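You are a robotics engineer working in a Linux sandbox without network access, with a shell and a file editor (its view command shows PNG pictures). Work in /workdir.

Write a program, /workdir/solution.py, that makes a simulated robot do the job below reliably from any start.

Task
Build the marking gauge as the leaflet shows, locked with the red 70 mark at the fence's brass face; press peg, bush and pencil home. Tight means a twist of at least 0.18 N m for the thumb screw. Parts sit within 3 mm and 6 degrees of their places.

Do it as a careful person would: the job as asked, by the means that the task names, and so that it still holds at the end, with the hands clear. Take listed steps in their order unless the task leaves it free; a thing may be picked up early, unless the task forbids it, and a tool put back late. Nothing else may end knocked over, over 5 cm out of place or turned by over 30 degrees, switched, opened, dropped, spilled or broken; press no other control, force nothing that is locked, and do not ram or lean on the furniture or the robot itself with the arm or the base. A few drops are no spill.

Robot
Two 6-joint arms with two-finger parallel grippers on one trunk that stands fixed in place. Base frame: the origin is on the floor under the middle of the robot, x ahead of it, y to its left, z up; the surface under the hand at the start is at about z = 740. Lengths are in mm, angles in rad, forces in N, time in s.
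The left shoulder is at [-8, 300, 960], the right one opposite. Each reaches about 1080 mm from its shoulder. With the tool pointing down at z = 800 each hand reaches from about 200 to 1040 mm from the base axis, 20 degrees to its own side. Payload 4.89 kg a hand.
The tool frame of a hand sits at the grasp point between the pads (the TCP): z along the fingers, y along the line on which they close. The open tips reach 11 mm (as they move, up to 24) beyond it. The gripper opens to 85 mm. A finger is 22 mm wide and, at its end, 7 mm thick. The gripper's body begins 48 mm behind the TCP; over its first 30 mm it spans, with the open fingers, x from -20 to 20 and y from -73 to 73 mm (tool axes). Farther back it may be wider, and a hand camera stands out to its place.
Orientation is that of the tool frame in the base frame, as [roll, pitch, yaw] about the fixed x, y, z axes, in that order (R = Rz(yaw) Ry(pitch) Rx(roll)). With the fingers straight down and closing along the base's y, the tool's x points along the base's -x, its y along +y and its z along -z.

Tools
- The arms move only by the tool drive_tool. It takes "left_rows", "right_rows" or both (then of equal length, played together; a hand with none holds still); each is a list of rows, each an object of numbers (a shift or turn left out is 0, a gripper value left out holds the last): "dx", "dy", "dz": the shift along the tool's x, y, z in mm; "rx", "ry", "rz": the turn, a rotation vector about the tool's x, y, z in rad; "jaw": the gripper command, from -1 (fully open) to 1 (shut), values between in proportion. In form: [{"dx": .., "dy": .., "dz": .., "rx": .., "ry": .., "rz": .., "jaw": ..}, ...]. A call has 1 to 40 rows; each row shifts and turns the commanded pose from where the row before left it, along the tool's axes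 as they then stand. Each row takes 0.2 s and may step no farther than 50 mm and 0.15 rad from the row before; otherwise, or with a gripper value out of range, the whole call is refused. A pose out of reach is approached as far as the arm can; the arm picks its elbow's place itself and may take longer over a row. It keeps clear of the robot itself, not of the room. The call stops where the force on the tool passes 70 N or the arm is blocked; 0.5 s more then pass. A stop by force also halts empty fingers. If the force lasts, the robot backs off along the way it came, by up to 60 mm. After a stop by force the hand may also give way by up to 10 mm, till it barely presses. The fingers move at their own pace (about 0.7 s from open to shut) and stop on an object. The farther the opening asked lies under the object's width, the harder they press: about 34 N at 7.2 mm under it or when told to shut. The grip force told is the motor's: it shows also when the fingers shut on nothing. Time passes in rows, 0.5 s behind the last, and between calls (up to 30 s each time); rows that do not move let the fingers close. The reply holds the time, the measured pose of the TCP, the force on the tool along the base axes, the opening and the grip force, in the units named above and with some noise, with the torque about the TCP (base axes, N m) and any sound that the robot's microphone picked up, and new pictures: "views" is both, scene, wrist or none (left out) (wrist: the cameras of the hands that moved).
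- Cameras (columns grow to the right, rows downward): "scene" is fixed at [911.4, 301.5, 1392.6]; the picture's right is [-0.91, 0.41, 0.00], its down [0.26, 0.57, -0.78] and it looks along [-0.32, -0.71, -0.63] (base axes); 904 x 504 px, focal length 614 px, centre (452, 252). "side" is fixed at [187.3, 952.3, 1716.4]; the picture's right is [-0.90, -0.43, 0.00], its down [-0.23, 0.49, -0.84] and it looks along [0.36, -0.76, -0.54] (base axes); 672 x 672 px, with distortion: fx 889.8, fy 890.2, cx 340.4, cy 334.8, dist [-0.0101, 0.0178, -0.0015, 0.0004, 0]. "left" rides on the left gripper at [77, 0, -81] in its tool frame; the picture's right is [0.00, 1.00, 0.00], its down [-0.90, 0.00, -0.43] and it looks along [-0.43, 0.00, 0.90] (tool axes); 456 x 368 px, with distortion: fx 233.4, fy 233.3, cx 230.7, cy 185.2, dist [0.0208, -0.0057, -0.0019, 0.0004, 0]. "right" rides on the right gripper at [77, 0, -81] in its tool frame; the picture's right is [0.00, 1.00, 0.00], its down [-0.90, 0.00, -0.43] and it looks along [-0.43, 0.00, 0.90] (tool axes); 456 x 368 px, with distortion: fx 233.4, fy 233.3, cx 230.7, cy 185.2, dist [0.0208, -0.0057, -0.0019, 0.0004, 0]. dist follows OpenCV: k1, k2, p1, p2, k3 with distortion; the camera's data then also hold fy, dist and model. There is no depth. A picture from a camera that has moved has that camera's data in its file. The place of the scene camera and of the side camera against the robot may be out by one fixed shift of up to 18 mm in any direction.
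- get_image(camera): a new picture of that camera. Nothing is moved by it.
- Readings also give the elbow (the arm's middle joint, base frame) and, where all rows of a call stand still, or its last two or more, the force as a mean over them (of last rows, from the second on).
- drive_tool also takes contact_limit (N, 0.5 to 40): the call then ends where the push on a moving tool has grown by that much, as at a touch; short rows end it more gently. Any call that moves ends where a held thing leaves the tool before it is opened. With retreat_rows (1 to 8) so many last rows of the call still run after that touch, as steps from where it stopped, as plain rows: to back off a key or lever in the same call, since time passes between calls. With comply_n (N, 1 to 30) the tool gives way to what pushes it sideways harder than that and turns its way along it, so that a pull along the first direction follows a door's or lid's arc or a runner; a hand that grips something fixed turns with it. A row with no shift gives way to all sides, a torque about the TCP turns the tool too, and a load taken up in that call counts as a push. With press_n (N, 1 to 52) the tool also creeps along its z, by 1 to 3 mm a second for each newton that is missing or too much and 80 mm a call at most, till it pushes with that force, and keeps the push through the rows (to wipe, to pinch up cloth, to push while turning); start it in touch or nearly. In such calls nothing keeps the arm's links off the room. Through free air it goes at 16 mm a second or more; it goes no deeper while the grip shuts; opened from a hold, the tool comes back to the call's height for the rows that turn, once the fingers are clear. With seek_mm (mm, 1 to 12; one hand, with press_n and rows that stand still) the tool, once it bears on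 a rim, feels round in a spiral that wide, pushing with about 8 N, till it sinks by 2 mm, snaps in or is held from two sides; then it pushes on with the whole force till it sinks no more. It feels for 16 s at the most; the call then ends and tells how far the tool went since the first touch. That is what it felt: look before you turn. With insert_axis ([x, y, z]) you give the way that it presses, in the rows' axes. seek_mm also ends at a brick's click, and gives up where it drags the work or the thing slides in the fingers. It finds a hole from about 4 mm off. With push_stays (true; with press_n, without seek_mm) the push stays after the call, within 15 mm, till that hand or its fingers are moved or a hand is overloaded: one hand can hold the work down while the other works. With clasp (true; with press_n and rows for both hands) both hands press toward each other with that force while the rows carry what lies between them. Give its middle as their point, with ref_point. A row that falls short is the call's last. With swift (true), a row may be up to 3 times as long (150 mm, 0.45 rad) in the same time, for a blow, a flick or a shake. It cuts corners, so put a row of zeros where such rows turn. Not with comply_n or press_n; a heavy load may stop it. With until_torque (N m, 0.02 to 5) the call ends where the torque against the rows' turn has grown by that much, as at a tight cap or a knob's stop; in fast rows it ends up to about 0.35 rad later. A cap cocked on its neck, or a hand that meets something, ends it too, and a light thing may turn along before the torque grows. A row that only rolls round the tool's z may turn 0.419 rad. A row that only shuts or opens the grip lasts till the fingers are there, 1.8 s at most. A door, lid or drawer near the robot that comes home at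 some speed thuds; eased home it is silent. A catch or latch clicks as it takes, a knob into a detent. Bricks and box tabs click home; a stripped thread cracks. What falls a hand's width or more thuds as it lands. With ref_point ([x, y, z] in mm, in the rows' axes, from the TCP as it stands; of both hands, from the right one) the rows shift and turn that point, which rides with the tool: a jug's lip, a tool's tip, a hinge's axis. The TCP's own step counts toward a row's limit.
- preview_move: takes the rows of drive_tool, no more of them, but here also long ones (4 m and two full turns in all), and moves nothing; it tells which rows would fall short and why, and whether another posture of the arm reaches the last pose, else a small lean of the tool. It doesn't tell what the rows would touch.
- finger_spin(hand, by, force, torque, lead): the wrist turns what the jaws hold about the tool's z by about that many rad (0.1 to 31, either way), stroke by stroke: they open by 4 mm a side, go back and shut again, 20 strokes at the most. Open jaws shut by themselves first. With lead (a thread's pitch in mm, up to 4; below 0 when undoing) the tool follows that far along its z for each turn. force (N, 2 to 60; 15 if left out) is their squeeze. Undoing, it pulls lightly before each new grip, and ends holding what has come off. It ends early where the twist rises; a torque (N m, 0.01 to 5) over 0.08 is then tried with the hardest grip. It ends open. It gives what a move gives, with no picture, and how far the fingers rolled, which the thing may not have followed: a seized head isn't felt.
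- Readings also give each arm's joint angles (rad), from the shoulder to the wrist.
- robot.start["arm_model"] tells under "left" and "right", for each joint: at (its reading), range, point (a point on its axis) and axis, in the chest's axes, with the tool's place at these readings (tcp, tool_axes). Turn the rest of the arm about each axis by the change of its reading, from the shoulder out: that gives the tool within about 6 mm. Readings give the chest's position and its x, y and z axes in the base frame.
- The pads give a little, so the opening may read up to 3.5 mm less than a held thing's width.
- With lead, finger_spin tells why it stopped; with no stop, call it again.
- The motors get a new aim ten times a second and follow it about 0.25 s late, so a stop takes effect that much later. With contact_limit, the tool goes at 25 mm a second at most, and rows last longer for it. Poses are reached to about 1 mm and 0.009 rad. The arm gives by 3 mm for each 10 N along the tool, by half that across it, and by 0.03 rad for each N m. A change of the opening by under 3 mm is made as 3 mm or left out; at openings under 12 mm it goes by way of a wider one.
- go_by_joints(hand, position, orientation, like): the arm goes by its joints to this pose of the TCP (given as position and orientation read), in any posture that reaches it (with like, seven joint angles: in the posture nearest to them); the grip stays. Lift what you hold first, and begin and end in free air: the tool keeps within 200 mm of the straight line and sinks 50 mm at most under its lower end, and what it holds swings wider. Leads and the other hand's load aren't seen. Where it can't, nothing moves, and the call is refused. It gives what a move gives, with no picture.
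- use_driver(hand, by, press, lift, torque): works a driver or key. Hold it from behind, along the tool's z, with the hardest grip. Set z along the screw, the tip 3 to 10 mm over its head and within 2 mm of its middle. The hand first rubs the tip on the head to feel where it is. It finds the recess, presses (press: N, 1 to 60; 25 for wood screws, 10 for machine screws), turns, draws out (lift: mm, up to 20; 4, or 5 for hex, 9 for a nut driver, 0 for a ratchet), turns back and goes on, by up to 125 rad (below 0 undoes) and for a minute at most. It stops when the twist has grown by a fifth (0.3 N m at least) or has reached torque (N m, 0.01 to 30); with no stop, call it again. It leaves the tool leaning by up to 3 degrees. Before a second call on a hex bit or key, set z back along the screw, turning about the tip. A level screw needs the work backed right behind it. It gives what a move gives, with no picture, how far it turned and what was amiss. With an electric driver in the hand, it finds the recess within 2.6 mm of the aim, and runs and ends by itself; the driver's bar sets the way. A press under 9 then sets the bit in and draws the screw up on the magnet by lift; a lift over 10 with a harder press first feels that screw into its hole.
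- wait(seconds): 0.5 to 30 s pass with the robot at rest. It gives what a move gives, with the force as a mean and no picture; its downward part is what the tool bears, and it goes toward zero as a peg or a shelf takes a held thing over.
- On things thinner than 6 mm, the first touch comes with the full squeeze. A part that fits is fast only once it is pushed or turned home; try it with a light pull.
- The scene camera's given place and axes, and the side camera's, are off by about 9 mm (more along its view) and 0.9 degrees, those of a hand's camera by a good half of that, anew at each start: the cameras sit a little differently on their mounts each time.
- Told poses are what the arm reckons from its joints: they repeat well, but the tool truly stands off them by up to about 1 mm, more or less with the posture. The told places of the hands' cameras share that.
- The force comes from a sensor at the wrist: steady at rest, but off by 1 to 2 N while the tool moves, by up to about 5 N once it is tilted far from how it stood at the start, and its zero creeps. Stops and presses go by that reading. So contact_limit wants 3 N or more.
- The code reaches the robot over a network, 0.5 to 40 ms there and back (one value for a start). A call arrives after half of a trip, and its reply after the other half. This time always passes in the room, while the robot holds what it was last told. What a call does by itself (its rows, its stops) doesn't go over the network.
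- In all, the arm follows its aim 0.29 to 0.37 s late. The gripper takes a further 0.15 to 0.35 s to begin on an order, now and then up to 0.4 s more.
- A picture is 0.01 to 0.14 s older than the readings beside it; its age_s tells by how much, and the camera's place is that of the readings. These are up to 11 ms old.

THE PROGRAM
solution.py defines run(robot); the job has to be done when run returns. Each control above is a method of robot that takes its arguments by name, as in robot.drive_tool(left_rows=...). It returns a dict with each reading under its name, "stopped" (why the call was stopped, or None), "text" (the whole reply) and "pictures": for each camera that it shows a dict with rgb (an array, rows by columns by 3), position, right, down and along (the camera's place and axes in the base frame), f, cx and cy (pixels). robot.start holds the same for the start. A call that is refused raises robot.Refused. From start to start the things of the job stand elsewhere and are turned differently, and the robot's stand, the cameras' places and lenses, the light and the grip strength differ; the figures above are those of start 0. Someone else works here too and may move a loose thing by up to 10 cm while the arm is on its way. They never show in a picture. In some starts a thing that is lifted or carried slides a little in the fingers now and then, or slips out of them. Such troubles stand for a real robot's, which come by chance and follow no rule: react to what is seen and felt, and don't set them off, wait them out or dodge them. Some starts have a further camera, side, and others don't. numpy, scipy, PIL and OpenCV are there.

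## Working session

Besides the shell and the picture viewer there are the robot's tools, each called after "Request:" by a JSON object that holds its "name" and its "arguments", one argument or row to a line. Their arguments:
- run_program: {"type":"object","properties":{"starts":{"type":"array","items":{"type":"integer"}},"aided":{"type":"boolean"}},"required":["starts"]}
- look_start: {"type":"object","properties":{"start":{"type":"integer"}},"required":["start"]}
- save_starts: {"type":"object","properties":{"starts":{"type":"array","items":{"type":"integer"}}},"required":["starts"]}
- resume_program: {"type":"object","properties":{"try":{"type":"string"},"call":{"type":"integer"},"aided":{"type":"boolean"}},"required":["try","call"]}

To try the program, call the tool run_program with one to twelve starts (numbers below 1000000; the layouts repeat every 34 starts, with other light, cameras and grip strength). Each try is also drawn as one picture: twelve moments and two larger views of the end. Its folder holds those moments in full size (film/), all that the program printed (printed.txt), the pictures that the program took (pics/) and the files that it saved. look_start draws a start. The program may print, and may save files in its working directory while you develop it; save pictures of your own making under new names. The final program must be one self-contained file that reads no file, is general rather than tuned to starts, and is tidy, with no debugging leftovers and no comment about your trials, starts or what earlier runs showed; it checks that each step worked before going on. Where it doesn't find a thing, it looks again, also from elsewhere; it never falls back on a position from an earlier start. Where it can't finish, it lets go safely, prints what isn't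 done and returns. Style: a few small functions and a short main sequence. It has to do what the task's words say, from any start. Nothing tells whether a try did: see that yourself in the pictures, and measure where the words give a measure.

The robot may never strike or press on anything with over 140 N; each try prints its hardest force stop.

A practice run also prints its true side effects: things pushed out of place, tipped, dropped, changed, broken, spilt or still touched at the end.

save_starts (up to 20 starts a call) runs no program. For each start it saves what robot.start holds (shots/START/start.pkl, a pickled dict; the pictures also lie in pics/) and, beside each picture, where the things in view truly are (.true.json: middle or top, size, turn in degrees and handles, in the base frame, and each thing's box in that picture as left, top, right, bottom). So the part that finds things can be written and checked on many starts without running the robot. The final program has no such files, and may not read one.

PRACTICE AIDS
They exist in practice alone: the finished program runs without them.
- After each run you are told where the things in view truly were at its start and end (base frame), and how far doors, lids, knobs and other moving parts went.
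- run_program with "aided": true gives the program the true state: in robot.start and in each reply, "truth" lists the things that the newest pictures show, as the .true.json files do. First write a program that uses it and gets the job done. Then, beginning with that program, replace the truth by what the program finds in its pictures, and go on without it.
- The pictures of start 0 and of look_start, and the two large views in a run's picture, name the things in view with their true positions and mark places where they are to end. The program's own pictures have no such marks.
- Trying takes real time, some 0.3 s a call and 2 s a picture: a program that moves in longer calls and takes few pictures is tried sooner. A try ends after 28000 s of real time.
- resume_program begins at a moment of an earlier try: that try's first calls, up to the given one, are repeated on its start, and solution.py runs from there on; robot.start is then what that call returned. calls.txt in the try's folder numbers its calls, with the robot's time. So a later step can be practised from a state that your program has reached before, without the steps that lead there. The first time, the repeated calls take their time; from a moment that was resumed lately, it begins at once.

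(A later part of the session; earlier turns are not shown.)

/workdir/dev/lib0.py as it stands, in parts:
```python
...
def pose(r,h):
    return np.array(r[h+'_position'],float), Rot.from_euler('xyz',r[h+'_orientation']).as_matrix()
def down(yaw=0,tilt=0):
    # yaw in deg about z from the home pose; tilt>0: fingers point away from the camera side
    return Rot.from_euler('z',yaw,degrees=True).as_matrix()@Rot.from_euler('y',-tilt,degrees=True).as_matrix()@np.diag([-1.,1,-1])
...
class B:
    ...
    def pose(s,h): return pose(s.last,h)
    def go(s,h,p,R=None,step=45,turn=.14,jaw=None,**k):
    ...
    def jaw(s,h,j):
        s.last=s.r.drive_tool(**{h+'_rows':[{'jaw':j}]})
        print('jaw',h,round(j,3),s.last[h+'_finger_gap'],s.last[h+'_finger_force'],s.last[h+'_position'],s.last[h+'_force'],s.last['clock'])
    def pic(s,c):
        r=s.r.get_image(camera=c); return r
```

Request:
{"name": "run_program", "arguments": {
  "starts": [1,3,5,8]
}}

```text
start 1: the program ran to its end; ended at 90 s after 71 calls; force stops 0; side effects: none; picture: runs/004_start1/film.png
truly, at the start (base frame, mm): gauge fence middle [563.0, -335.0, 768.0], turned 110.0 degrees; gauge beam middle [787.0, -523.0, 749.0], turned -91.0 degrees; thumb screw middle [661.0, -339.0, 753.0], turned 104.0 degrees; stop peg middle [735.0, -553.0, 775.0], turned -90.0 degrees; pencil bush middle [602.0, -487.0, 750.0], turned -71.0 degrees; pencil stub middle [734.0, -510.0, 786.0], turned -90.0 degrees; orange nail tin middle [600.0, -48.0, 769.0], turned -113.0 degrees; yellow nail tin middle [600.0, 30.0, 769.0], turned -130.0 degrees; handle knob middle [530.0, -10.0, 751.0], turned -90.0 degrees; black nail tin middle [678.0, -48.0, 769.0], turned -79.0 degrees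; white nail tin middle [678.0, 30.0, 769.0], turned -96.0 degrees; blue nail tin middle [756.0, -48.0, 769.0], turned -45.0 degrees; red nail tin middle [756.0, 30.0, 769.0], turned -62.0 degrees; tote floor middle [610.0, 220.0, 747.0], turned -90.0 degrees; long divider middle [735.0, 190.0, 764.0], turned -90.0 degrees; tote side middle [775.0, 190.0, 764.0], turned -90.0 degrees
truly, at the end (base frame, mm): gauge fence middle [563.0, -335.0, 768.0], turned 110.0 degrees; gauge beam middle [787.0, -523.0, 749.0], turned -91.0 degrees; thumb screw middle [661.0, -339.0, 753.0], turned 104.0 degrees; stop peg middle [735.0, -553.0, 775.0], turned -90.0 degrees; pencil bush middle [602.0, -487.0, 750.0], turned -71.0 degrees; pencil stub middle [734.0, -510.0, 786.0], turned -90.0 degrees; orange nail tin middle [600.0, -48.0, 769.0], turned -113.0 degrees; handle knob middle [530.0, -10.0, 751.0], turned -90.0 degrees; tote floor middle [610.0, 220.0, 747.0], turned -90.0 degrees; black nail tin middle [678.0, -48.0, 769.0], turned -79.0 degrees; yellow nail tin middle [600.0, 30.0, 769.0], turned -130.0 degrees; long divider middle [735.0, 190.0, 764.0], turned -90.0 degrees; white nail tin middle [678.0, 30.0, 769.0], turned -96.0 degrees; blue nail tin middle [756.0, -48.0, 769.0], turned -45.0 degrees; tote side middle [775.0, 190.0, 764.0], turned -90.0 degrees
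, 0.03, 0.0] stopped in row 15 (right hand): the force on the tool changed by as much as was asked; the commanded pose now lies on the row's line, as far along as the tool got
zero 58.1 [420.1, -279.8, 763.8] [3.14, 0.0, -3.14] [-0.5, -1.0, 0.3] [0.12, -0.06, -0.01] None
up 59.3 [420.1, -279.8, 763.8] [3.14, 0.0, -3.14] [-0.1, -0.7, 0.4] [0.09, 0.0, 0.0] None
up 60.5 [420.2, -279.7, 764.7] [3.14, 0.0, -3.14] [0.5, -0.8, 0.5] [0.11, 0.08, 0.01] None
up 61.8 [420.2, -279.7, 764.7] [3.14, 0.0, -3.14] [0.3, -0.9, 0.3] [0.12, 0.05, 0.0] None
up 63.0 [420.3, -279.9, 765.9] [3.14, 0.0, -3.14] [0.2, -0.9, 0.6] [0.13, 0.02, 0.0] None
go right [ 420 -280  775] err [-0.5 -0.1 -0.2] [0.002 0.    0.002] t 63.8 F [-0.3, -0.8, -0.4] 
jaw right 0.4 26.0 0.1 [419.4, -280.1, 774.9] [0.0, -1.0, -0.5] 65.2
touch 68.4 [420.0, -280.0, 763.6] [3.14, 0.0, -3.14] [0.3, -0.2, 0.6] [0.02, 0.05, 0.02] stopped in row 14 (right hand): the force on the tool changed by as much as was asked; the commanded pose now lies on the row's line, as far along as the tool got
zero 69.7 [420.0, -280.0, 763.6] [3.14, 0.0, -3.14] [0.3, -0.6, 0.2] [0.07, 0.05, 0.02] None
up 70.9 [420.0, -280.0, 763.6] [3.14, 0.0, -3.14] [0.2, -0.4, 0.3] [0.04, 0.05, 0.01] None
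up 72.1 [420.0, -279.8, 764.6] [3.14, 0.0, -3.14] [0.2, -0.5, -0.1] [0.05, 0.06, 0.0] None
up 73.3 [420.0, -279.8, 764.6] [3.14, 0.0, -3.14] [0.3, -0.2, 0.0] [0.02, 0.07, 0.01] None
up 74.5 [420.2, -279.9, 765.7] [3.14, 0.0, -3.14] [0.4, -1.2, -0.1] [0.16, 0.06, 0.01] None
go right [ 420 -280  775] err [-0.3 -0.1 -0.1] [0.002 0.    0.002] t 75.3 F [0.3, -0.7, 0.2] 
jaw right -1 85.2 0.0 [419.6, -280.1, 775.0] [0.1, -0.5, 0.1] 77.3
touch 83.2 [419.8, -279.8, 750.7] [3.141, 0.0, -3.14] [1.0, -0.8, 0.4] [0.12, 0.11, 0.01] stopped in row 27 (right hand): the force on the tool changed by as much as was asked; the commanded pose now lies on the row's line, as far along as the tool got
zero 84.4 [419.7, -279.9, 750.7] [3.14, 0.0, -3.14] [0.6, -0.9, 0.0] [0.13, 0.09, 0.01] None
up 85.6 [419.7, -279.9, 750.7] [3.14, 0.0, -3.14] [0.6, -0.6, 0.1] [0.09, 0.08, 0.01] None
up 86.8 [419.7, -279.9, 751.6] [3.14, 0.0, -3.14] [0.6, -0.7, -0.1] [0.1, 0.09, 0.0] None
up 88.0 [419.7, -279.9, 751.6] [3.14, 0.0, -3.14] [0.6, -0.6, 0.2] [0.09, 0.08, 0.0] None
up 89.2 [419.6, -280.1, 752.7] [3.14, 0.0, -3.14] [0.1, -0.5, -0.2] [0.07, 0.02, -0.02] None
go right [ 420 -280  875] err [-0.9 -0.1  0.1] [ 0.002 -0.002  0.002] t 90.4 F [0.3, -0.6, -0.7] 
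real 43.50224542617798

start 3: the program ran to its end; ended at 92 s after 71 calls; force stops 0; side effects: none; picture: runs/004_start3/film.png
truly, at the start (base frame, mm): gauge fence middle [561.0, -317.0, 768.0], turned -146.0 degrees; gauge beam middle [707.0, -184.0, 749.0], turned -103.0 degrees; thumb screw middle [717.0, -586.0, 753.0], turned -76.0 degrees; stop peg middle [735.0, -503.0, 775.0], turned -90.0 degrees; pencil bush middle [716.0, -110.0, 768.0], turned 178.0 degrees; pencil stub middle [734.0, -460.0, 786.0], turned -90.0 degrees; orange nail tin middle [600.0, 2.0, 769.0], turned -113.0 degrees; handle knob middle [530.0, 40.0, 751.0], turned -90.0 degrees; yellow nail tin middle [600.0, 80.0, 769.0], turned -130.0 degrees; black nail tin middle [678.0, 2.0, 769.0], turned -79.0 degrees; white nail tin middle [678.0, 80.0, 769.0], turned -96.0 degrees; blue nail tin middle [756.0, 2.0, 769.0], turned -45.0 degrees; red nail tin middle [756.0, 80.0, 769.0], turned -62.0 degrees
truly, at the end (base frame, mm): gauge fence middle [561.0, -317.0, 768.0], turned -146.0 degrees; gauge beam middle [707.0, -184.0, 749.0], turned -103.0 degrees; thumb screw middle [717.0, -586.0, 753.0], turned -76.0 degrees; stop peg middle [735.0, -503.0, 775.0], turned -90.0 degrees; pencil bush middle [716.0, -110.0, 768.0], turned 178.0 degrees; pencil stub middle [734.0, -460.0, 786.0], turned -90.0 degrees; tote floor middle [610.0, 270.0, 747.0], turned -90.0 degrees; orange nail tin middle [600.0, 2.0, 769.0], turned -113.0 degrees; yellow nail tin middle [600.0, 80.0, 769.0], turned -130.0 degrees; handle knob middle [530.0, 40.0, 751.0], turned -90.0 degrees; black nail tin middle [678.0, 2.0, 769.0], turned -79.0 degrees; white nail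 tin middle [678.0, 80.0, 769.0], turned -96.0 degrees; long divider middle [735.0, 240.0, 764.0], turned -90.0 degrees; tote side middle [775.0, 240.0, 764.0], turned -90.0 degrees; red nail tin middle [756.0, 80.0, 769.0], turned -62.0 degrees
e tool changed by as much as was asked; the commanded pose now lies on the row's line, as far along as the tool got
zero 60.3 [420.3, -279.8, 763.6] [3.14, 0.003, -3.137] [0.1, 1.2, 0.3] [-0.17, 0.02, 0.0] None
up 61.5 [420.3, -279.8, 763.6] [3.14, 0.003, -3.137] [0.4, 1.2, 0.1] [-0.18, 0.05, 0.0] None
up 62.7 [420.5, -279.7, 765.0] [3.14, 0.003, -3.137] [0.9, 1.1, -0.2] [-0.15, 0.12, 0.0] None
up 63.9 [420.4, -279.7, 764.9] [3.14, 0.003, -3.137] [0.8, 1.1, -0.1] [-0.16, 0.12, -0.01] None
up 65.2 [420.5, -279.7, 765.9] [3.14, 0.003, -3.137] [0.9, 1.4, -0.3] [-0.19, 0.13, 0.0] None
go right [ 420 -280  775] err [-0.7  0.  -0.3] [ 0.002 -0.005  0.005] t 66.0 F [1.5, 1.0, -0.6] 
jaw right 0.4 25.8 0.0 [419.3, -280.1, 774.6] [1.6, 0.8, -0.9] 67.2
touch 70.4 [419.6, -280.1, 763.7] [-3.141, 0.002, -3.14] [1.2, 1.1, -0.1] [-0.16, 0.14, -0.01] stopped in row 13 (right hand): the force on the tool changed by as much as was asked; the commanded pose now lies on the row's line, as far along as the tool got
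zero 71.6 [419.6, -280.1, 763.7] [-3.141, 0.002, -3.14] [1.1, 0.9, -0.5] [-0.14, 0.17, 0.0] None
up 72.8 [419.6, -280.1, 763.7] [-3.141, 0.002, -3.14] [1.0, 1.0, -0.6] [-0.16, 0.16, 0.0] None
up 74.1 [419.6, -280.1, 764.6] [-3.141, 0.002, -3.14] [0.9, -0.2, -1.1] [0.01, 0.14, 0.0] None
up 75.3 [419.6, -280.1, 764.6] [-3.141, 0.002, -3.14] [0.6, 0.0, -1.0] [-0.01, 0.1, -0.01] None
up 76.5 [419.4, -280.0, 765.8] [-3.141, 0.002, -3.14] [0.6, 0.1, -1.8] [-0.03, 0.09, 0.0] None
go right [ 420 -280  775] err [ 0.1  0.1 -0.3] [-0.001 -0.002  0.002] t 77.3 F [0.6, 1.4, -0.7] 
jaw right -1 85.3 0.1 [420.2, -279.8, 774.8] [0.8, 1.6, -0.8] 79.0
touch 84.7 [420.2, -280.0, 750.6] [-3.141, 0.002, -3.14] [1.5, 0.4, 0.9] [-0.06, 0.2, 0.0] stopped in row 26 (right hand): the force on the tool changed by as much as was asked; the commanded pose now lies on the row's line, as far along as the tool got
zero 86.0 [420.2, -280.0, 750.7] [-3.141, 0.002, -3.14] [1.6, 0.2, 0.7] [-0.04, 0.23, 0.01] None
up 87.2 [420.2, -280.0, 750.7] [-3.141, 0.002, -3.14] [1.6, 0.6, 0.8] [-0.1, 0.22, 0.01] None
up 88.4 [420.2, -279.7, 751.7] [-3.141, 0.002, -3.14] [0.7, 0.9, 0.6] [-0.14, 0.1, 0.01] None
up 89.6 [420.2, -279.7, 751.7] [-3.141, 0.002, -3.14] [0.7, 0.6, 0.4] [-0.1, 0.11, 0.0] None
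up 90.8 [420.2, -279.9, 752.9] [-3.141, 0.002, -3.14] [0.5, 1.2, 0.1] [-0.17, 0.07, 0.0] None
go right [ 420 -280  875] err [ 0.  -0.4 -0.5] [ 0.    -0.    -0.007] t 92.0 F [0.9, 0.5, -1.1] 
real 42.712700843811035

start 5: the program ran to its end; ended at 90 s after 71 calls; force stops 0; side effects: none; picture: runs/004_start5/film.png
truly, at the start (base frame, mm): gauge fence middle [653.0, -179.0, 768.0], turned -65.0 degrees; gauge beam middle [763.0, -161.0, 749.0], turned 72.0 degrees; thumb screw middle [628.0, -414.0, 753.0], turned -15.0 degrees; stop peg middle [735.0, -453.0, 775.0], turned -90.0 degrees; pencil bush middle [757.0, -96.0, 754.0], turned 157.0 degrees; pencil stub middle [734.0, -410.0, 786.0], turned -90.0 degrees; orange nail tin middle [600.0, 52.0, 769.0], turned -113.0 degrees; yellow nail tin middle [600.0, 130.0, 769.0], turned -130.0 degrees; handle knob middle [530.0, 90.0, 751.0], turned -90.0 degrees; black nail tin middle [678.0, 52.0, 769.0], turned -79.0 degrees; white nail tin middle [678.0, 130.0, 769.0], turned -96.0 degrees; blue nail tin middle [756.0, 52.0, 769.0], turned -45.0 degrees; red nail tin middle [756.0, 130.0, 769.0], turned -62.0 degrees; tote floor middle [610.0, 320.0, 747.0], turned -90.0 degrees; long divider middle [735.0, 290.0, 764.0], turned -90.0 degrees; tote side middle [775.0, 290.0, 764.0], turned -90.0 degrees
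truly, at the end (base frame, mm): gauge fence middle [653.0, -179.0, 768.0], turned -65.0 degrees; gauge beam middle [763.0, -161.0, 749.0], turned 72.0 degrees; thumb screw middle [628.0, -414.0, 753.0], turned -15.0 degrees; stop peg middle [735.0, -453.0, 775.0], turned -90.0 degrees; pencil bush middle [757.0, -96.0, 754.0], turned 157.0 degrees; pencil stub middle [734.0, -410.0, 786.0], turned -90.0 degrees; yellow nail tin middle [600.0, 130.0, 769.0], turned -130.0 degrees; handle knob middle [530.0, 90.0, 751.0], turned -90.0 degrees; tote floor middle [610.0, 320.0, 747.0], turned -90.0 degrees; orange nail tin middle [600.0, 52.0, 769.0], turned -113.0 degrees; white nail tin middle [678.0, 130.0, 769.0], turned -96.0 degrees; long divider middle [735.0, 290.0, 764.0], turned -90.0 degrees; black nail tin middle [678.0, 52.0, 769.0], turned -79.0 degrees; red nail tin middle [756.0, 130.0, 769.0], turned -62.0 degrees; tote side middle [775.0, 290.0, 764.0], turned -90.0 degrees
 commanded pose now lies on the row's line, as far along as the tool got
zero 57.6 [420.4, -279.5, 764.0] [3.136, -0.002, -3.142] [-0.3, 0.1, -0.1] [-0.02, -0.04, 0.0] None
up 58.9 [420.4, -279.5, 764.0] [3.136, -0.002, -3.142] [-0.3, 0.3, 0.0] [-0.05, -0.06, 0.0] None
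up 60.1 [419.4, -279.3, 764.7] [3.136, -0.002, -3.142] [-0.1, 0.4, -0.4] [-0.07, -0.02, 0.01] None
up 61.3 [419.4, -279.3, 764.7] [3.136, -0.002, -3.142] [-0.4, 0.3, -0.4] [-0.05, -0.05, -0.01] None
up 62.5 [419.6, -279.3, 765.8] [3.136, -0.002, -3.142] [-0.1, 0.2, -0.4] [-0.04, -0.02, 0.0] None
go right [ 420 -280  775] err [-0.1 -0.6  0.2] [-0.007 -0.003 -0.   ] t 63.3 F [-0.1, 0.0, -0.7] 
jaw right 0.4 25.9 0.1 [419.8, -280.6, 775.3] [-0.2, 0.1, -0.5] 64.5
touch 67.8 [419.8, -280.6, 763.7] [-3.135, 0.003, -3.142] [0.4, 0.4, 0.3] [-0.05, 0.02, 0.0] stopped in row 14 (right hand): the force on the tool changed by as much as was asked; the commanded pose now lies on the row's line, as far along as the tool got
zero 69.0 [419.8, -280.6, 763.7] [-3.135, 0.003, -3.142] [0.1, 0.4, 0.3] [-0.07, 0.02, 0.0] None
up 70.2 [419.8, -280.6, 763.7] [-3.135, 0.003, -3.142] [0.2, 0.4, 0.1] [-0.06, 0.04, 0.0] None
up 71.5 [419.8, -280.7, 764.9] [-3.135, 0.003, -3.142] [-0.1, 0.4, -0.1] [-0.06, -0.02, -0.02] None
up 72.7 [419.8, -280.7, 764.9] [-3.135, 0.003, -3.142] [0.0, 0.3, -0.2] [-0.05, -0.01, -0.01] None
up 73.9 [419.8, -280.7, 765.9] [-3.135, 0.003, -3.142] [0.1, 0.4, -0.4] [-0.06, 0.01, -0.02] None
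go right [ 420 -280  775] err [-0.2  0.3 -0.6] [0.006 0.002 0.009] t 74.7 F [0.0, 0.3, -0.8] 
jaw right -1 85.3 0.0 [419.7, -279.8, 774.4] [0.2, 0.4, -0.6] 76.5
touch 82.5 [420.5, -279.7, 750.5] [3.138, -0.003, -3.133] [0.0, 0.5, 0.4] [-0.06, -0.01, 0.0] stopped in row 27 (right hand): the force on the tool changed by as much as was asked; the commanded pose now lies on the row's line, as far along as the tool got
zero 83.7 [420.5, -279.7, 750.5] [3.138, -0.003, -3.133] [0.0, 0.7, 0.5] [-0.09, -0.02, 0.0] None
up 84.9 [420.5, -279.7, 750.5] [3.138, -0.003, -3.133] [-0.1, 0.3, 0.4] [-0.04, -0.01, 0.0] None
up 86.1 [420.3, -279.8, 751.8] [3.136, -0.003, -3.133] [0.2, 0.3, -0.2] [-0.04, 0.03, 0.0] None
up 87.3 [420.3, -279.8, 751.8] [3.136, -0.003, -3.133] [0.0, 0.2, -0.2] [-0.03, 0.0, 0.01] None
up 88.6 [420.4, -279.8, 752.9] [3.136, -0.003, -3.133] [0.4, 0.2, 0.0] [-0.02, 0.05, 0.0] None
go right [ 420 -280  875] err [-0.3  0.  -0.2] [-0.004 -0.004 -0.   ] t 89.8 F [0.5, 0.1, -1.2] 
real 43.533730268478394

start 8: the program ran to its end; ended at 92 s after 71 calls; force stops 0; side effects: none; picture: runs/004_start8/film.png
truly, at the start (base frame, mm): gauge fence middle [747.0, -534.0, 768.0], turned 169.0 degrees; gauge beam middle [874.0, -501.0, 749.0], turned 87.0 degrees; thumb screw middle [772.0, -250.0, 753.0], turned -50.0 degrees; stop peg middle [835.0, -503.0, 775.0], turned -90.0 degrees; pencil bush middle [771.0, -431.0, 750.0], turned -175.0 degrees; pencil stub middle [834.0, -460.0, 786.0], turned -90.0 degrees; orange nail tin middle [700.0, 2.0, 769.0], turned -113.0 degrees; handle knob middle [630.0, 40.0, 751.0], turned -90.0 degrees; yellow nail tin middle [700.0, 80.0, 769.0], turned -130.0 degrees; black nail tin middle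 [778.0, 2.0, 769.0], turned -79.0 degrees; white nail tin middle [778.0, 80.0, 769.0], turned -96.0 degrees; blue nail tin middle [856.0, 2.0, 769.0], turned -45.0 degrees; red nail tin middle [856.0, 80.0, 769.0], turned -62.0 degrees
truly, at the end (base frame, mm): gauge fence middle [747.0, -534.0, 768.0], turned 169.0 degrees; gauge beam middle [874.0, -501.0, 749.0], turned 87.0 degrees; thumb screw middle [772.0, -250.0, 753.0], turned -50.0 degrees; stop peg middle [835.0, -503.0, 775.0], turned -90.0 degrees; pencil bush middle [771.0, -431.0, 750.0], turned -175.0 degrees; pencil stub middle [834.0, -460.0, 786.0], turned -90.0 degrees; tote floor middle [710.0, 270.0, 747.0], turned -90.0 degrees; handle knob middle [630.0, 40.0, 751.0], turned -90.0 degrees; orange nail tin middle [700.0, 2.0, 769.0], turned -113.0 degrees; yellow nail tin middle [700.0, 80.0, 769.0], turned -130.0 degrees
 tool changed by as much as was asked; the commanded pose now lies on the row's line, as far along as the tool got
zero 59.4 [419.8, -279.6, 763.9] [-3.141, 0.005, -3.139] [0.0, -0.1, 0.6] [0.02, 0.0, 0.01] None
up 60.7 [419.8, -279.6, 763.9] [-3.141, 0.005, -3.139] [0.3, -0.6, 0.8] [0.08, 0.04, 0.01] None
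up 61.9 [419.7, -279.8, 765.0] [-3.141, 0.005, -3.139] [0.4, -0.2, 0.2] [0.03, 0.05, 0.01] None
up 63.1 [419.7, -279.8, 765.0] [-3.141, 0.005, -3.139] [0.3, -0.2, 0.5] [0.03, 0.04, 0.01] None
up 64.4 [419.8, -279.6, 766.1] [-3.141, 0.005, -3.139] [0.2, -0.2, 0.1] [0.03, 0.02, 0.0] None
go right [ 420 -280  775] err [ 0.1 -0.4 -0.6] [-0.002  0.007  0.002] t 65.6 F [0.4, 0.0, 0.3] 
jaw right 0.4 26.0 0.1 [420.1, -280.4, 774.4] [0.4, -0.1, 0.0] 66.8
touch 70.1 [420.4, -280.4, 763.8] [-3.14, -0.007, -3.14] [0.2, 0.0, 0.6] [0.0, 0.01, 0.0] stopped in row 14 (right hand): the force on the tool changed by as much as was asked; the commanded pose now lies on the row's line, as far along as the tool got
zero 71.3 [420.4, -280.4, 763.8] [-3.14, -0.007, -3.14] [0.4, -0.1, 0.3] [0.01, 0.06, 0.01] None
up 72.5 [420.4, -280.4, 763.8] [-3.14, -0.007, -3.14] [0.1, 0.0, 0.5] [-0.01, 0.01, 0.0] None
up 73.8 [420.5, -280.5, 765.1] [-3.14, -0.007, -3.14] [0.1, 0.0, 0.4] [0.01, 0.01, 0.01] None
up 75.0 [420.5, -280.5, 765.0] [-3.14, -0.007, -3.14] [0.4, -0.2, 0.3] [0.02, 0.05, 0.01] None
up 76.3 [420.3, -280.5, 766.1] [-3.14, -0.007, -3.14] [0.2, 0.1, 0.1] [-0.01, 0.02, 0.0] None
go right [ 420 -280  775] err [-0.4  0.  -0.4] [-0.001 -0.007  0.002] t 77.1 F [0.3, -0.2, 0.0] 
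jaw right -1 85.1 0.1 [419.7, -280.0, 774.7] [0.3, -0.6, -0.2] 78.8
touch 84.5 [420.3, -279.8, 750.8] [3.142, 0.006, -3.14] [0.4, -0.3, 0.7] [0.04, 0.04, 0.01] stopped in row 26 (right hand): the force on the tool changed by as much as was asked; the commanded pose now lies on the row's line, as far along as the tool got
zero 85.8 [420.2, -279.8, 750.8] [3.142, 0.006, -3.14] [0.1, -0.3, 0.9] [0.03, 0.01, 0.01] None
up 87.0 [420.2, -279.8, 750.8] [3.142, 0.007, -3.14] [0.3, -0.4, 0.9] [0.02, 0.04, 0.01] None
up 88.2 [420.1, -279.7, 751.9] [3.142, 0.007, -3.14] [-0.1, -0.6, 0.7] [0.08, -0.01, 0.01] None
up 89.5 [420.1, -279.7, 751.8] [3.142, 0.007, -3.14] [0.1, -0.5, 0.8] [0.08, 0.0, 0.01] None
up 90.7 [420.3, -279.9, 752.9] [3.142, 0.007, -3.14] [0.2, -0.5, 0.2] [0.07, 0.02, 0.0] None
go right [ 420 -280  875] err [-0.8  0.1 -0.5] [ 0.001 -0.    -0.01 ] t 92.0 F [0.3, -0.2, -0.1] 
real 42.874003410339355
```

```bash
cd /workdir; ls runs/004_start5; sed -n 12,27p runs/004_start5/printed.txt | cut -c1-130;  sed -n 12,27p runs/004_start8/printed.txt | cut -c1-130
```

```text
calls.txt
film
film.png
log.pkl
pics
printed.txt
solution.py
go right [ 420 -280  800] err [0.7 0.  0.5] [ 0.001  0.005 -0.001] t 38.3 F [0.1, 0.1, -0.4] 
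zero 39.1 [420.7, -279.9, 800.3] [-3.14, -0.007, -3.141] [0.1, 0.0, -0.2] [0.02, 0.01, 0.0] None
zero 40.0 [420.7, -279.9, 800.3] [3.141, -0.007, -3.141] [0.2, 0.1, -0.2] [-0.01, 0.02, -0.01] None
zero 40.8 [420.7, -279.9, 800.3] [3.141, -0.007, -3.141] [-0.1, 0.0, -0.3] [0.01, -0.02, 0.0] None
dy.3 41.6 [420.7, -279.9, 800.3] [3.141, -0.007, -3.141] [0.1, 0.2, -0.2] [-0.02, 0.01, 0.0] None
dy.3 42.4 [420.9, -278.9, 800.3] [-3.14, -0.007, -3.141] [0.1, -0.1, -0.2] [0.01, 0.01, 0.0] None
dy.3 43.2 [420.9, -278.9, 800.4] [3.141, -0.007, -3.141] [0.1, 0.0, -0.1] [0.01, 0.01, 0.0] None
dy.3 44.0 [420.9, -278.9, 800.4] [-3.14, -0.007, -3.141] [0.0, 0.0, -0.1] [0.0, 0.0, 0.0] None
dy.3 44.9 [420.3, -277.9, 799.9] [-3.14, -0.007, -3.141] [0.4, 0.2, -0.4] [-0.01, 0.05, 0.01] None
ry.003 45.7 [420.3, -278.0, 800.0] [3.141, -0.007, -3.141] [0.2, 0.0, -0.5] [0.01, 0.02, 0.0] None
ry.003 46.5 [420.3, -277.9, 800.0] [-3.14, -0.007, -3.141] [0.3, 0.2, -0.5] [-0.02, 0.03, 0.0] None
ry.003 47.3 [420.3, -277.9, 800.0] [3.141, -0.007, -3.141] [0.3, 0.2, -0.3] [-0.01, 0.03, 0.01] None
to and fro 48.3 [420.7, -278.2, 800.5] [-3.14, -0.009, -3.141] [-0.3, 0.4, -0.4] [-0.07, -0.05, -0.01] None
to and fro 49.4 [420.3, -278.2, 800.5] [-3.14, -0.007, -3.141] [0.1, 0.1, -0.2] [-0.03, -0.01, 0.0] None
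to and fro 50.4 [420.6, -278.3, 800.3] [-3.14, -0.009, -3.141] [-0.2, 0.3, -0.3] [-0.04, -0.02, -0.01] None
go right [ 420 -280  775] err [-0.3  0.6  0.3] [ 0.004  0.003 -0.   ] t 51.2 F [0.2, 0.7, 0.0] 
go right [ 420 -280  800] err [ 0.6 -0.2 -0.3] [ 0.004 -0.002 -0.   ] t 39.8 F [0.4, -0.1, 0.1] 
zero 40.6 [420.5, -280.1, 799.5] [3.138, 0.0, -3.14] [0.4, 0.0, 0.2] [0.01, 0.04, 0.0] None
zero 41.5 [420.6, -280.1, 799.5] [3.138, 0.0, -3.14] [0.4, -0.2, 0.3] [0.04, 0.06, -0.01] None
zero 42.3 [420.6, -280.1, 799.5] [3.138, 0.0, -3.14] [0.6, -0.1, 0.2] [0.02, 0.08, 0.0] None
dy.3 43.1 [420.6, -280.1, 799.5] [3.138, 0.0, -3.14] [0.6, 0.0, 0.2] [0.01, 0.08, 0.0] None
dy.3 44.0 [419.9, -279.6, 799.5] [3.138, 0.002, -3.14] [0.7, -0.6, 0.4] [0.09, 0.1, 0.0] None
dy.3 44.8 [419.9, -279.6, 799.5] [3.138, 0.0, -3.14] [0.5, -0.5, 0.5] [0.07, 0.07, -0.01] None
dy.3 45.7 [420.6, -278.8, 799.5] [3.138, 0.0, -3.14] [0.5, -0.6, 0.5] [0.09, 0.08, 0.0] None
dy.3 46.5 [420.5, -278.8, 799.5] [3.138, 0.0, -3.14] [0.6, -0.3, 0.6] [0.05, 0.09, 0.0] None
ry.003 47.4 [420.5, -278.8, 799.5] [3.138, 0.0, -3.14] [0.5, -0.2, 0.3] [0.03, 0.07, 0.0] None
ry.003 48.2 [420.5, -278.8, 799.5] [3.138, 0.0, -3.14] [0.6, -0.5, 0.5] [0.08, 0.08, 0.0] None
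ry.003 49.1 [420.7, -278.8, 799.5] [3.138, -0.01, -3.14] [0.5, -0.6, 0.1] [0.08, 0.06, -0.01] None
to and fro 50.1 [420.2, -279.0, 799.6] [3.138, -0.009, 3.141] [-0.4, -0.1, -0.1] [0.01, -0.06, -0.01] None
to and fro 51.1 [420.3, -279.0, 799.8] [3.138, -0.009, 3.141] [-0.4, -0.4, 0.1] [0.04, -0.05, -0.01] None
to and fro 52.2 [420.4, -278.7, 799.8] [3.138, -0.009, -3.14] [-0.2, -0.2, 0.0] [0.01, -0.03, 0.0] None
go right [ 420 -280  775] err [-0.3  0.5  0. ] [-0.002 -0.003  0.003] t 53.0 F [0.1, 0.1, 0.5] 
```

```bash
cd /workdir; cat > dev/cal0.py <<'E'
import pickle,sys,time,numpy as np,cv2
from scipy.spatial.transform import Rotation as Rot
from scipy.optimize import least_squares
class View:
    def __init__(s,pic,tool,mount=np.zeros(6)):
        s.rgb=pic['rgb']; s.tool=tool
        s.told=(np.array(pic['position'],float),Rot.from_matrix(np.array([pic['right'],pic['down'],pic['along']]).T).as_matrix())
        s.K=np.array([[pic['f'],0,pic['cx']],[0,pic.get('fy',pic['f']),pic['cy']],[0,0,1.]]); s.dist=np.array(pic.get('dist',np.zeros(5)),float)
        s.set(mount)
    def set(s,m):
        s.p=s.told[0]+s.told[1]@m[:3]; s.R=s.told[1]@Rot.from_rotvec(m[3:6]).as_matrix()
    def project(s,P):
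        c=(np.asarray(P,float)-s.p)@s.R; z=np.maximum(c[...,2],1e-3); x=np.clip(c[...,0]/z,-1.6,1.6);y=np.clip(c[...,1]/z,-1.6,1.6)
        k1,k2,p1,p2,k3=s.dist; r=x*x+y*y; g=1+r*(k1+r*(k2+r*k3))
        return np.stack([s.K[0,0]*(x*g+2*p1*x*y+p2*(r+2*x*x))+s.K[0,2]+OFF, s.K[1,1]*(y*g+p1*(r+2*y*y)+2*p2*x*y)+s.K[1,2]+OFF],-1)
    def rays(s,uv):
        n=cv2.undistortPoints(np.asarray(uv,float).reshape(-1,1,2)-OFF,s.K,s.dist).reshape(-1,2)
        return np.c_[n,np.ones(len(n))]
    def on_plane(s,uv,z):
        d=s.rays(uv)@s.R.T; return s.p+d*((z-s.p[2])/d[:,2])[:,None]
    def sample(s,P,img=None):
        uv=s.project(P).astype(np.float32)
        return cv2.remap(s.rgb if img is None else img,uv[...,0],uv[...,1],cv2.INTER_LINEAR)
OFF=-0.5
def grid(x0,x1,y0,y1,z,step=1):
    X,Y=np.meshgrid(np.arange(x0,x1,step),np.arange(y0,y1,step),indexing='ij'); return np.stack([X,Y,np.full(X.shape,z)],-1).astype(float)
def grain(v,G):
    g=v.sample(G,v.rgb.astype(np.float32).sum(2)); ok=cv2.erode((g>.45*np.median(v.rgb.sum(2))).astype(np.uint8),np.ones((9,9)))
    g=np.log(g+10); return cv2.GaussianBlur(g,(0,0),1)-cv2.GaussianBlur(g,(0,0),4),ok
def matches(views,G,reach,h=20):
    maps=[grain(v,G) for v in views]; out=[]
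    for i in range(len(views)):
        for j in range(i):
            (a,oa),(b,ob)=maps[i],maps[j]; P=[];Q=[];W=[]
            for r in range(h+reach,a.shape[0]-h-reach,30):
                for c in range(h+reach,a.shape[1]-h-reach,30):
                    if not(oa[r-h:r+h+1,c-h:c+h+1].all() and ob[r-h:r+h+1,c-h:c+h+1].all()): continue
                    S=cv2.matchTemplate(b[r-h-reach:r+h+reach+1,c-h-reach:c+h+reach+1],a[r-h:r+h+1,c-h:c+h+1],cv2.TM_CCOEFF_NORMED)
                    u,w=np.unravel_index(S.argmax(),S.shape)
                    if S[u,w]<.7 or min(u,w)==0 or max(u,w)==2*reach: continue
                    s=S[u-1:u+2,w-1:w+2].astype(float); xy=(s[2,2]+s[0,0]-s[0,2]-s[2,0])/4
                    H=-np.array([[s[0,1]+s[2,1]-2*s[1,1],xy],[xy,s[1,0]+s[1,2]-2*s[1,1]]])
                    if np.linalg.eigvalsh(H)[0]<1e-3: continue
                    d=np.linalg.solve(H,[(s[2,1]-s[0,1])/2,(s[1,2]-s[1,0])/2])
                    P.append(G[r,c]);Q.append(G[r,c]+[u-reach+d[0],w-reach+d[1],0]);W.append(np.linalg.cholesky(H/.2).T)
            if P: out.append((i,j,views[i].rays(views[i].project(np.array(P))),views[j].rays(views[j].project(np.array(Q))),np.array(W)))
    return out
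def calibrate(views,box):
    x=np.r_[np.zeros(6),740.]
    def hit(v,r,z):
        d=r@v.R.T; return (v.p+d*((z-v.p[2])/d[:,2])[:,None])[:,:2]
    for reach in (16,4,3):
        M=matches(views,grid(*box,x[6]),reach)
        def res(x):
            for v in views: v.set(x)
            return np.concatenate([np.einsum('nij,nj->ni',W,hit(views[i],a,x[6])-hit(views[j],b,x[6])).ravel() for i,j,a,b,W in M])
        s=least_squares(res,x,loss='cauchy',f_scale=1 if reach>5 else .2,x_scale=[1,1,1,.005,.005,.005,1]); x=s.x; r=res(x)
        print(len(r)//2,np.round(x[:3],2),np.round(x[3:6]*1000,1),round(x[6],2),'med',np.median(abs(r)).round(3))
    return x
if __name__=='__main__':
  for st in (1,3,5,8):
    log=pickle.load(open(f'runs/004_start{st}/log.pkl','rb')); print(st,log[0]['pic']['f'])
    for sel in (range(2,10),[2,3,4,5,6,7],[2,4,5,7,8,9]):
        t=time.time(); V=[View(log[i]['pic'],log[i]['pose']) for i in sel]
        x=calibrate(V,(330,720,-500,-60))
    p,R=V[0].tool; print('cam in tool',R.T@(V[0].told[0]-p),R.T@(V[0].p-p),time.time()-t)
E
python3 dev/cal0.py | awk 'NR%11==1 || NR%11==4|| NR%11==7|| NR%11==10|| NR%11==0 || NR%11==2'
```

```text
1 233.4
1234 [-3.1  -2.79 -3.29] [-3.9 -5.7  0.5] 739.75 med 0.094
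1258 [-3.09 -2.81 -3.33] [-4.  -5.8  0.5] 739.73 med 0.085
789 [ -2.59 -24.27  41.98] [-3.3 -7.6  1.5] 689.5 med 0.069
655 [-3.15 -2.77 -3.55] [-3.5 -5.5  0.1] 739.54 med 0.088
cam in tool [ 77.43646833   0.24185732 -81.75490736] [ 81.45205209  -2.91192555 -83.77586536] 1.445784568786621
3 233.4
1188 [-1.15 -0.87 12.72] [-13.6   6.9   2.7] 739.94 med 0.091
1072 [-1.17 -0.89 12.71] [-13.6   7.    2.7] 739.97 med 0.071
701 [ -1.7  -18.56  50.44] [-13.2   9.9  -2. ] 698.33 med 0.059
567 [-1.16 -0.85 12.53] [-13.1   6.9   2.9] 739.81 med 0.068
cam in tool [ 77.36308462  -0.39543537 -81.44468533] [ 72.74210404  -1.5568024  -69.76347693] 1.0522980690002441
5 233.4
1478 [-1.89 -4.31  1.06] [-4.5 -2.8 -1.4] 740.1 med 0.106
1432 [-1.95 -4.3   1.07] [-4.4 -2.5 -2. ] 740.12 med 0.096
907 [-1.77 -3.95  0.26] [-4.5 -3.4 -0. ] 740.83 med 0.091
753 [-1.97 -4.26  1.17] [-4.3 -2.4 -2. ] 740.2 med 0.087
cam in tool [ 76.70149295   0.71391896 -81.50043742] [ 80.04933918  -1.25450847 -78.61172863] 1.2721624374389648
8 233.4
1011 [3.92 6.61 5.11] [-6.6 -1.1  7.1] 740.01 med 0.133
1313 [3.83 6.74 5.19] [-6.3 -0.6  6.7] 740.09 med 0.115
867 [ 3.74  3.2  12.62] [-6.4  0.   5.2] 732.15 med 0.106
679 [3.91 6.66 5.47] [-7.3 -1.   6.7] 740.4 med 0.121
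cam in tool [ 76.6821486   -0.12063852 -81.52326988] [ 68.32084806   3.78627721 -79.43351475] 1.3444559574127197
```

```bash
cd /workdir; cat > /tmp/t.py <<'E'
import sys; sys.path.insert(0,'dev')
from cal0 import *
np.set_printoptions(precision=2,suppress=True)
for st in (1,5):
    log=pickle.load(open(f'runs/004_start{st}/log.pkl','rb'))
    for l in log:
        v=View(l['pic'],l['pose']); p,R=v.tool
        print(R.T@(v.p-p),Rot.from_matrix(R.T@v.R).as_euler('xyz')*1000,l['pic']['age_s'])
import pickle
print({(round(s['pictures'][h]['f'],1),s['pictures'][h]['cx'],s['pictures'][h]['rgb'].shape) for i in range(34) for s in [pickle.load(open(f'shots/{i}/start.pkl','rb'))] for h in ['left','right']})
for i in range(0,34,3):
    s=pickle.load(open(f'shots/{i}/start.pkl','rb')); from lib0 import pose
    v=View(s['pictures']['right'],pose(s,'right')); p,R=v.tool
    print(R.T@(v.p-p),Rot.from_matrix(R.T@v.R).as_euler('xyz')*1000)
E
python3 /tmp/t.py
```

```text
[ 76.6    0.64 -81.8 ] [-444.37   -0.12 1568.88] 0.041
[ 76.69   0.89 -81.61] [-444.2     0.23 1569.44] 0.047
[ 77.44   0.24 -81.75] [-443.4    -1.58 1568.96] 0.031
[ 76.34   0.78 -81.85] [-442.95    0.69 1569.85] 0.04
[ 76.34  -0.57 -81.96] [-445.6     1.17 1569.93] 0.048
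[ 76.2   -0.39 -81.6 ] [-446.29    1.12 1569.8 ] 0.028
[ 76.46   0.82 -81.95] [-444.49    0.39 1569.53] 0.036
[ 77.5    0.45 -81.7 ] [-443.39   -1.28 1569.29] 0.044
[ 76.46   0.68 -81.48] [-444.26    1.39 1570.51] 0.029
[ 76.23   0.6  -81.77] [-444.43    0.33 1570.47] 0.039
[ 76.3  -0.1 -81.5] [-444.19   -0.77 1570.69] 0.034
[ 76.4   -0.38 -81.59] [-443.56   -0.78 1572.02] 0.025
[ 76.7    0.71 -81.5 ] [-445.49   -0.45 1571.8 ] 0.045
[ 76.    -0.34 -81.8 ] [-443.25   -0.87 1570.35] 0.022
[ 77.25  -0.62 -81.67] [-443.01   -0.04 1571.39] 0.042
[ 77.32  -0.64 -81.58] [-445.07    1.04 1571.79] 0.026
[ 75.94   0.09 -81.65] [-444.16   -1.68 1571.6 ] 0.023
[ 76.57   0.87 -81.91] [-444.7    -0.98 1571.05] 0.033
[ 76.12  -0.23 -81.34] [-444.82   -0.33 1569.78] 0.04
[ 76.38  -0.08 -82.39] [-443.91   -1.81 1571.76] 0.026
{(233.4, 230.7, (368, 456, 3))}
[ 77.96   0.14 -81.65] [-444.32    0.18 1569.88]
[ 77.2    0.19 -81.7 ] [-444.86   -0.5  1571.97]
[ 76.4    0.93 -81.7 ] [-447.05    1.19 1571.57]
[ 76.7   -0.59 -81.9 ] [-444.64    0.13 1569.56]
[ 76.84  -0.65 -81.65] [-443.71   -0.   1570.59]
[ 74.     0.41 -76.4 ] [-445.18    0.14 1572.55]
[ 77.54   0.36 -81.66] [-443.04   -0.57 1570.92]
[ 77.74  -0.08 -81.86] [-444.25   -2.63 1571.03]
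[ 76.7    0.29 -81.6 ] [-445.58   -0.6  1571.57]
[ 76.34   0.02 -81.75] [-444.03    1.24 1571.01]
[ 78.7   -0.18 -80.9 ] [-444.86   -0.3  1567.79]
[ 76.4  -0.8 -81.6] [-445.94    0.19 1571.3 ]
```

```bash
cd /workdir; cat > /tmp/t.py <<'E'
import sys; sys.path.insert(0,'dev')
from cal0 import *
import cal0,io,contextlib
np.set_printoptions(precision=2,suppress=True)
M=Rot.from_euler('xyz',[-.4445,0,np.pi/2]).as_matrix(); T=np.array([76.8,0,-81.7])
for st in (1,3,5,8):
    log=pickle.load(open(f'runs/004_start{st}/log.pkl','rb'))
    for mode in 'abc':
        V=[View(log[i]['pic'],log[i]['pose']) for i in range(2,10)]
        for v in V:
            p,R=v.tool
            if mode=='b': v.told=(p+R@T,R@M)
            if mode=='c': v.told=(p+v.told[1]@M.T@T,v.told[1])
            v.set(np.zeros(6))
        f=io.StringIO()
        with contextlib.redirect_stdout(f): x=calibrate(V,(330,720,-500,-60))
        print(st,mode,f.getvalue().split('\n')[-2])
    print(np.array([l['pic']['position']-l['pose'][0]-l['pose'][1]@T for l in log]).T)
E
python3 /tmp/t.py
```

```text
1 a 1258 [-3.09 -2.81 -3.33] [-4.  -5.8  0.5] 739.73 med 0.085
1 b 1270 [-2.77 -2.34 -3.99] [-3.  -6.9  1. ] 739.6 med 0.086
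1 c 1266 [-2.8  -2.61 -3.6 ] [-3.8 -6.6  0.5] 739.86 med 0.076
[[ 0.2   0.09  0.24  0.46  0.57  0.39  0.34  0.45  0.41  0.51]
 [ 0.64  0.89  0.64  0.78  0.46  0.6   0.82  0.7   0.68  0.6 ]
 [ 0.1  -0.1   0.05  0.15  0.25 -0.1   0.25  0.   -0.03 -0.26]]
3 a 1072 [-1.17 -0.89 12.71] [-13.6   7.    2.7] 739.97 med 0.071
3 b 1070 [-1.45 -0.91 13.15] [-12.6   7.1   3.9] 740.08 med 0.121
3 c 1081 [-1.55 -1.1  13.23] [-13.2   7.7   2.4] 739.69 med 0.07
[[-0.6  -1.12 -0.4  -0.56 -0.51 -0.51 -0.56 -0.67 -0.39 -0.97]
 [ 0.59  0.61  0.56  0.45  0.36  0.33  0.46  0.36  0.43  0.2 ]
 [ 0.1   0.02 -0.25 -0.35 -0.35 -0.24  0.15 -0.25 -0.03  0.12]]
5 a 1432 [-1.95 -4.3   1.07] [-4.4 -2.5 -2. ] 740.12 med 0.096
5 b 1428 [-1.66 -4.08  1.1 ] [-3.1 -3.4 -3.2] 739.7 med 0.111
5 c 1431 [-1.74 -4.39  1.11] [-4.4 -3.2 -2. ] 739.81 med 0.098
[[ 0.5   0.38  0.71  0.8   0.62  0.64  0.86  0.87  0.76  0.73]
 [-0.1  -0.38 -0.1  -0.35 -0.45 -0.52  0.09 -0.23 -0.23 -0.08]
 [-0.2  -0.18 -0.2   0.1  -0.03 -0.12 -0.05  0.21  0.03  0.32]]
8 a 1313 [3.83 6.74 5.19] [-6.3 -0.6  6.7] 740.09 med 0.115
8 b 1347 [3.91 6.23 4.9 ] [-6.9 -1.5  7.4] 740.14 med 0.099
8 c 1332 [3.85 5.96 5.36] [-6.9 -1.3  7.7] 739.98 med 0.115
[[-0.4  -0.3  -0.12 -0.45  0.26  0.26 -0.55 -0.11 -0.13 -0.74]
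 [-0.92 -0.49 -0.12 -0.57 -0.74 -0.94 -0.35  0.08 -0.09 -0.48]
 [-0.2  -0.12 -0.18 -0.23 -0.45 -0.15 -0.33 -0.19 -0.49  0.01]]
```

```bash
cd /workdir; cat dev/lib0.py > solution.py; cat >> solution.py <<'E'
import pickle,sys
def run(robot):
    out=sys.stdout; sys.stdout=open('out.txt','w')
    b=B(robot); t=time.time(); log=[]
    def snap(h='right',tag=''):
        b.last=robot.drive_tool(**{h+'_rows':[{}]})
        r=robot.get_image(camera=h); p=r['pictures'][h]
        log.append(dict(pic=p,pose=b.pose(h),gap=b.last[h+'_finger_gap'],q=b.last[h+'_joint angles'],tag=tag,rp=b.pose('right'),rq=b.last['right_joint angles']))
    b.go('left',[450,250,1050],down())
    for p,yaw,tilt in [((620,-330,1020),0,0),((680,-200,1020),0,-10),((560,-280,950),-90,0),((560,-280,950),0,0),((560,-280,950),90,0),((500,-280,860),90,0),((500,-280,860),0,0),((500,-280,860),-90,0),((500,-280,860),0,30),((500,-280,860),0,-35)]:
        b.go('right',p,down(yaw,tilt)); snap()
    # start 16: fence 609,-265 (108), beam 697,-110 (111), screw 639,-413, bush 709,-438
    def view(c,yaw,tilt,d,tag):
        R=down(yaw,tilt); p=np.array(c)-R[:,2]*d
        b.go('right',[*b.pose('right')[0][:2],900]); b.go('right',[p[0],p[1],900],R); b.go('right',p,R); snap(tag=tag)
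    f=(609,-265,775)
    view(f,-72,20,50,'fence'); view(f,108,20,50,'fence'); view(f,18,0,50,'fence');  view(f,18,-25,50,'fence')
    view((697,-110,759),21,-25,50,'beam'); view((697,-110,759),21,20,50,'beam')
    view((639,-413,753),0,-25,35,'screw'); view((639,-413,753),0,30,35,'screw'); view((639,-413,753),-60,0,35,'screw')
    view((709,-438,750),30,-15,50,'bush'); view((709,-438,750),-40,10,50,'bush')
    view((785,-430,790),0,35,60,'holder');view((785,-360,775),0,-10,60,'holder');view((785,-360,775),-50,10,60,'holder')
    view((900,-400,800),0,30,150,'wall')
    b.go('right',[450,-250,950],down())
    b.go('left',[450,150,1000],down(-90,0)); b.go('left',[450,30,990],down(-90,65))
    for yaw,j in [(0,-1),(90,-1),(90,-.2),(90,.4),(90,1),(-90,1)]:
        b.go('right',[450,-250,950],down(yaw)); b.jaw('right',j); snap('left','grip')
    b.go('left',[450,200,1100],down(-90,65)); b.go('right',[450,-250,950],down(0)); snap('left','arm')
    pickle.dump(log,open('log.pkl','wb'))
    for ax,s in [('dx',.2),('dy',.2),('dz',.2),('rx',.002),('ry',.002),('rz',.002)]:
        for i in range(14):
            r=robot.drive_tool(right_rows=[{ax:s}]); print(ax,r['right_position'],r['right_orientation'],r['right_joint angles'])
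    sys.stdout.close(); sys.stdout=out
E
```

```text
(no output)
```

Request:
{"name": "run_program", "arguments": {
  "starts": [16]
}}

```text
start 16: the program ran to its end; ended at 232 s after 221 calls; force stops 0; side effects: none; picture: runs/005_start16/film.png
truly, at the start (base frame, mm): gauge fence middle [609.0, -265.0, 768.0], turned 108.0 degrees; gauge beam middle [697.0, -110.0, 749.0], turned 111.0 degrees; thumb screw middle [639.0, -413.0, 753.0], turned -87.0 degrees; stop peg middle [785.0, -453.0, 775.0], turned -90.0 degrees; pencil bush middle [709.0, -438.0, 750.0], turned -57.0 degrees; pencil stub middle [784.0, -410.0, 786.0], turned -90.0 degrees; orange nail tin middle [650.0, 52.0, 769.0], turned -113.0 degrees; handle knob middle [580.0, 90.0, 751.0], turned -90.0 degrees; yellow nail tin middle [650.0, 130.0, 769.0], turned -130.0 degrees; black nail tin middle [728.0, 52.0, 769.0], turned -79.0 degrees; white nail tin middle [728.0, 130.0, 769.0], turned -96.0 degrees; blue nail tin middle [806.0, 52.0, 769.0], turned -45.0 degrees; red nail tin middle [806.0, 130.0, 769.0], turned -62.0 degrees; tote floor middle [660.0, 320.0, 747.0], turned -90.0 degrees
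truly, at the end (base frame, mm): gauge fence middle [609.0, -265.0, 768.0], turned 108.0 degrees; gauge beam middle [697.0, -110.0, 749.0], turned 111.0 degrees; thumb screw middle [639.0, -413.0, 753.0], turned -87.0 degrees; stop peg middle [785.0, -453.0, 775.0], turned -90.0 degrees; pencil bush middle [709.0, -438.0, 750.0], turned -57.0 degrees; pencil stub middle [784.0, -410.0, 786.0], turned -90.0 degrees; handle knob middle [580.0, 90.0, 751.0], turned -90.0 degrees; yellow nail tin middle [650.0, 130.0, 769.0], turned -130.0 degrees; orange nail tin middle [650.0, 52.0, 769.0], turned -113.0 degrees; white nail tin middle [728.0, 130.0, 769.0], turned -96.0 degrees; black nail tin middle [728.0, 52.0, 769.0], turned -79.0 degrees
```

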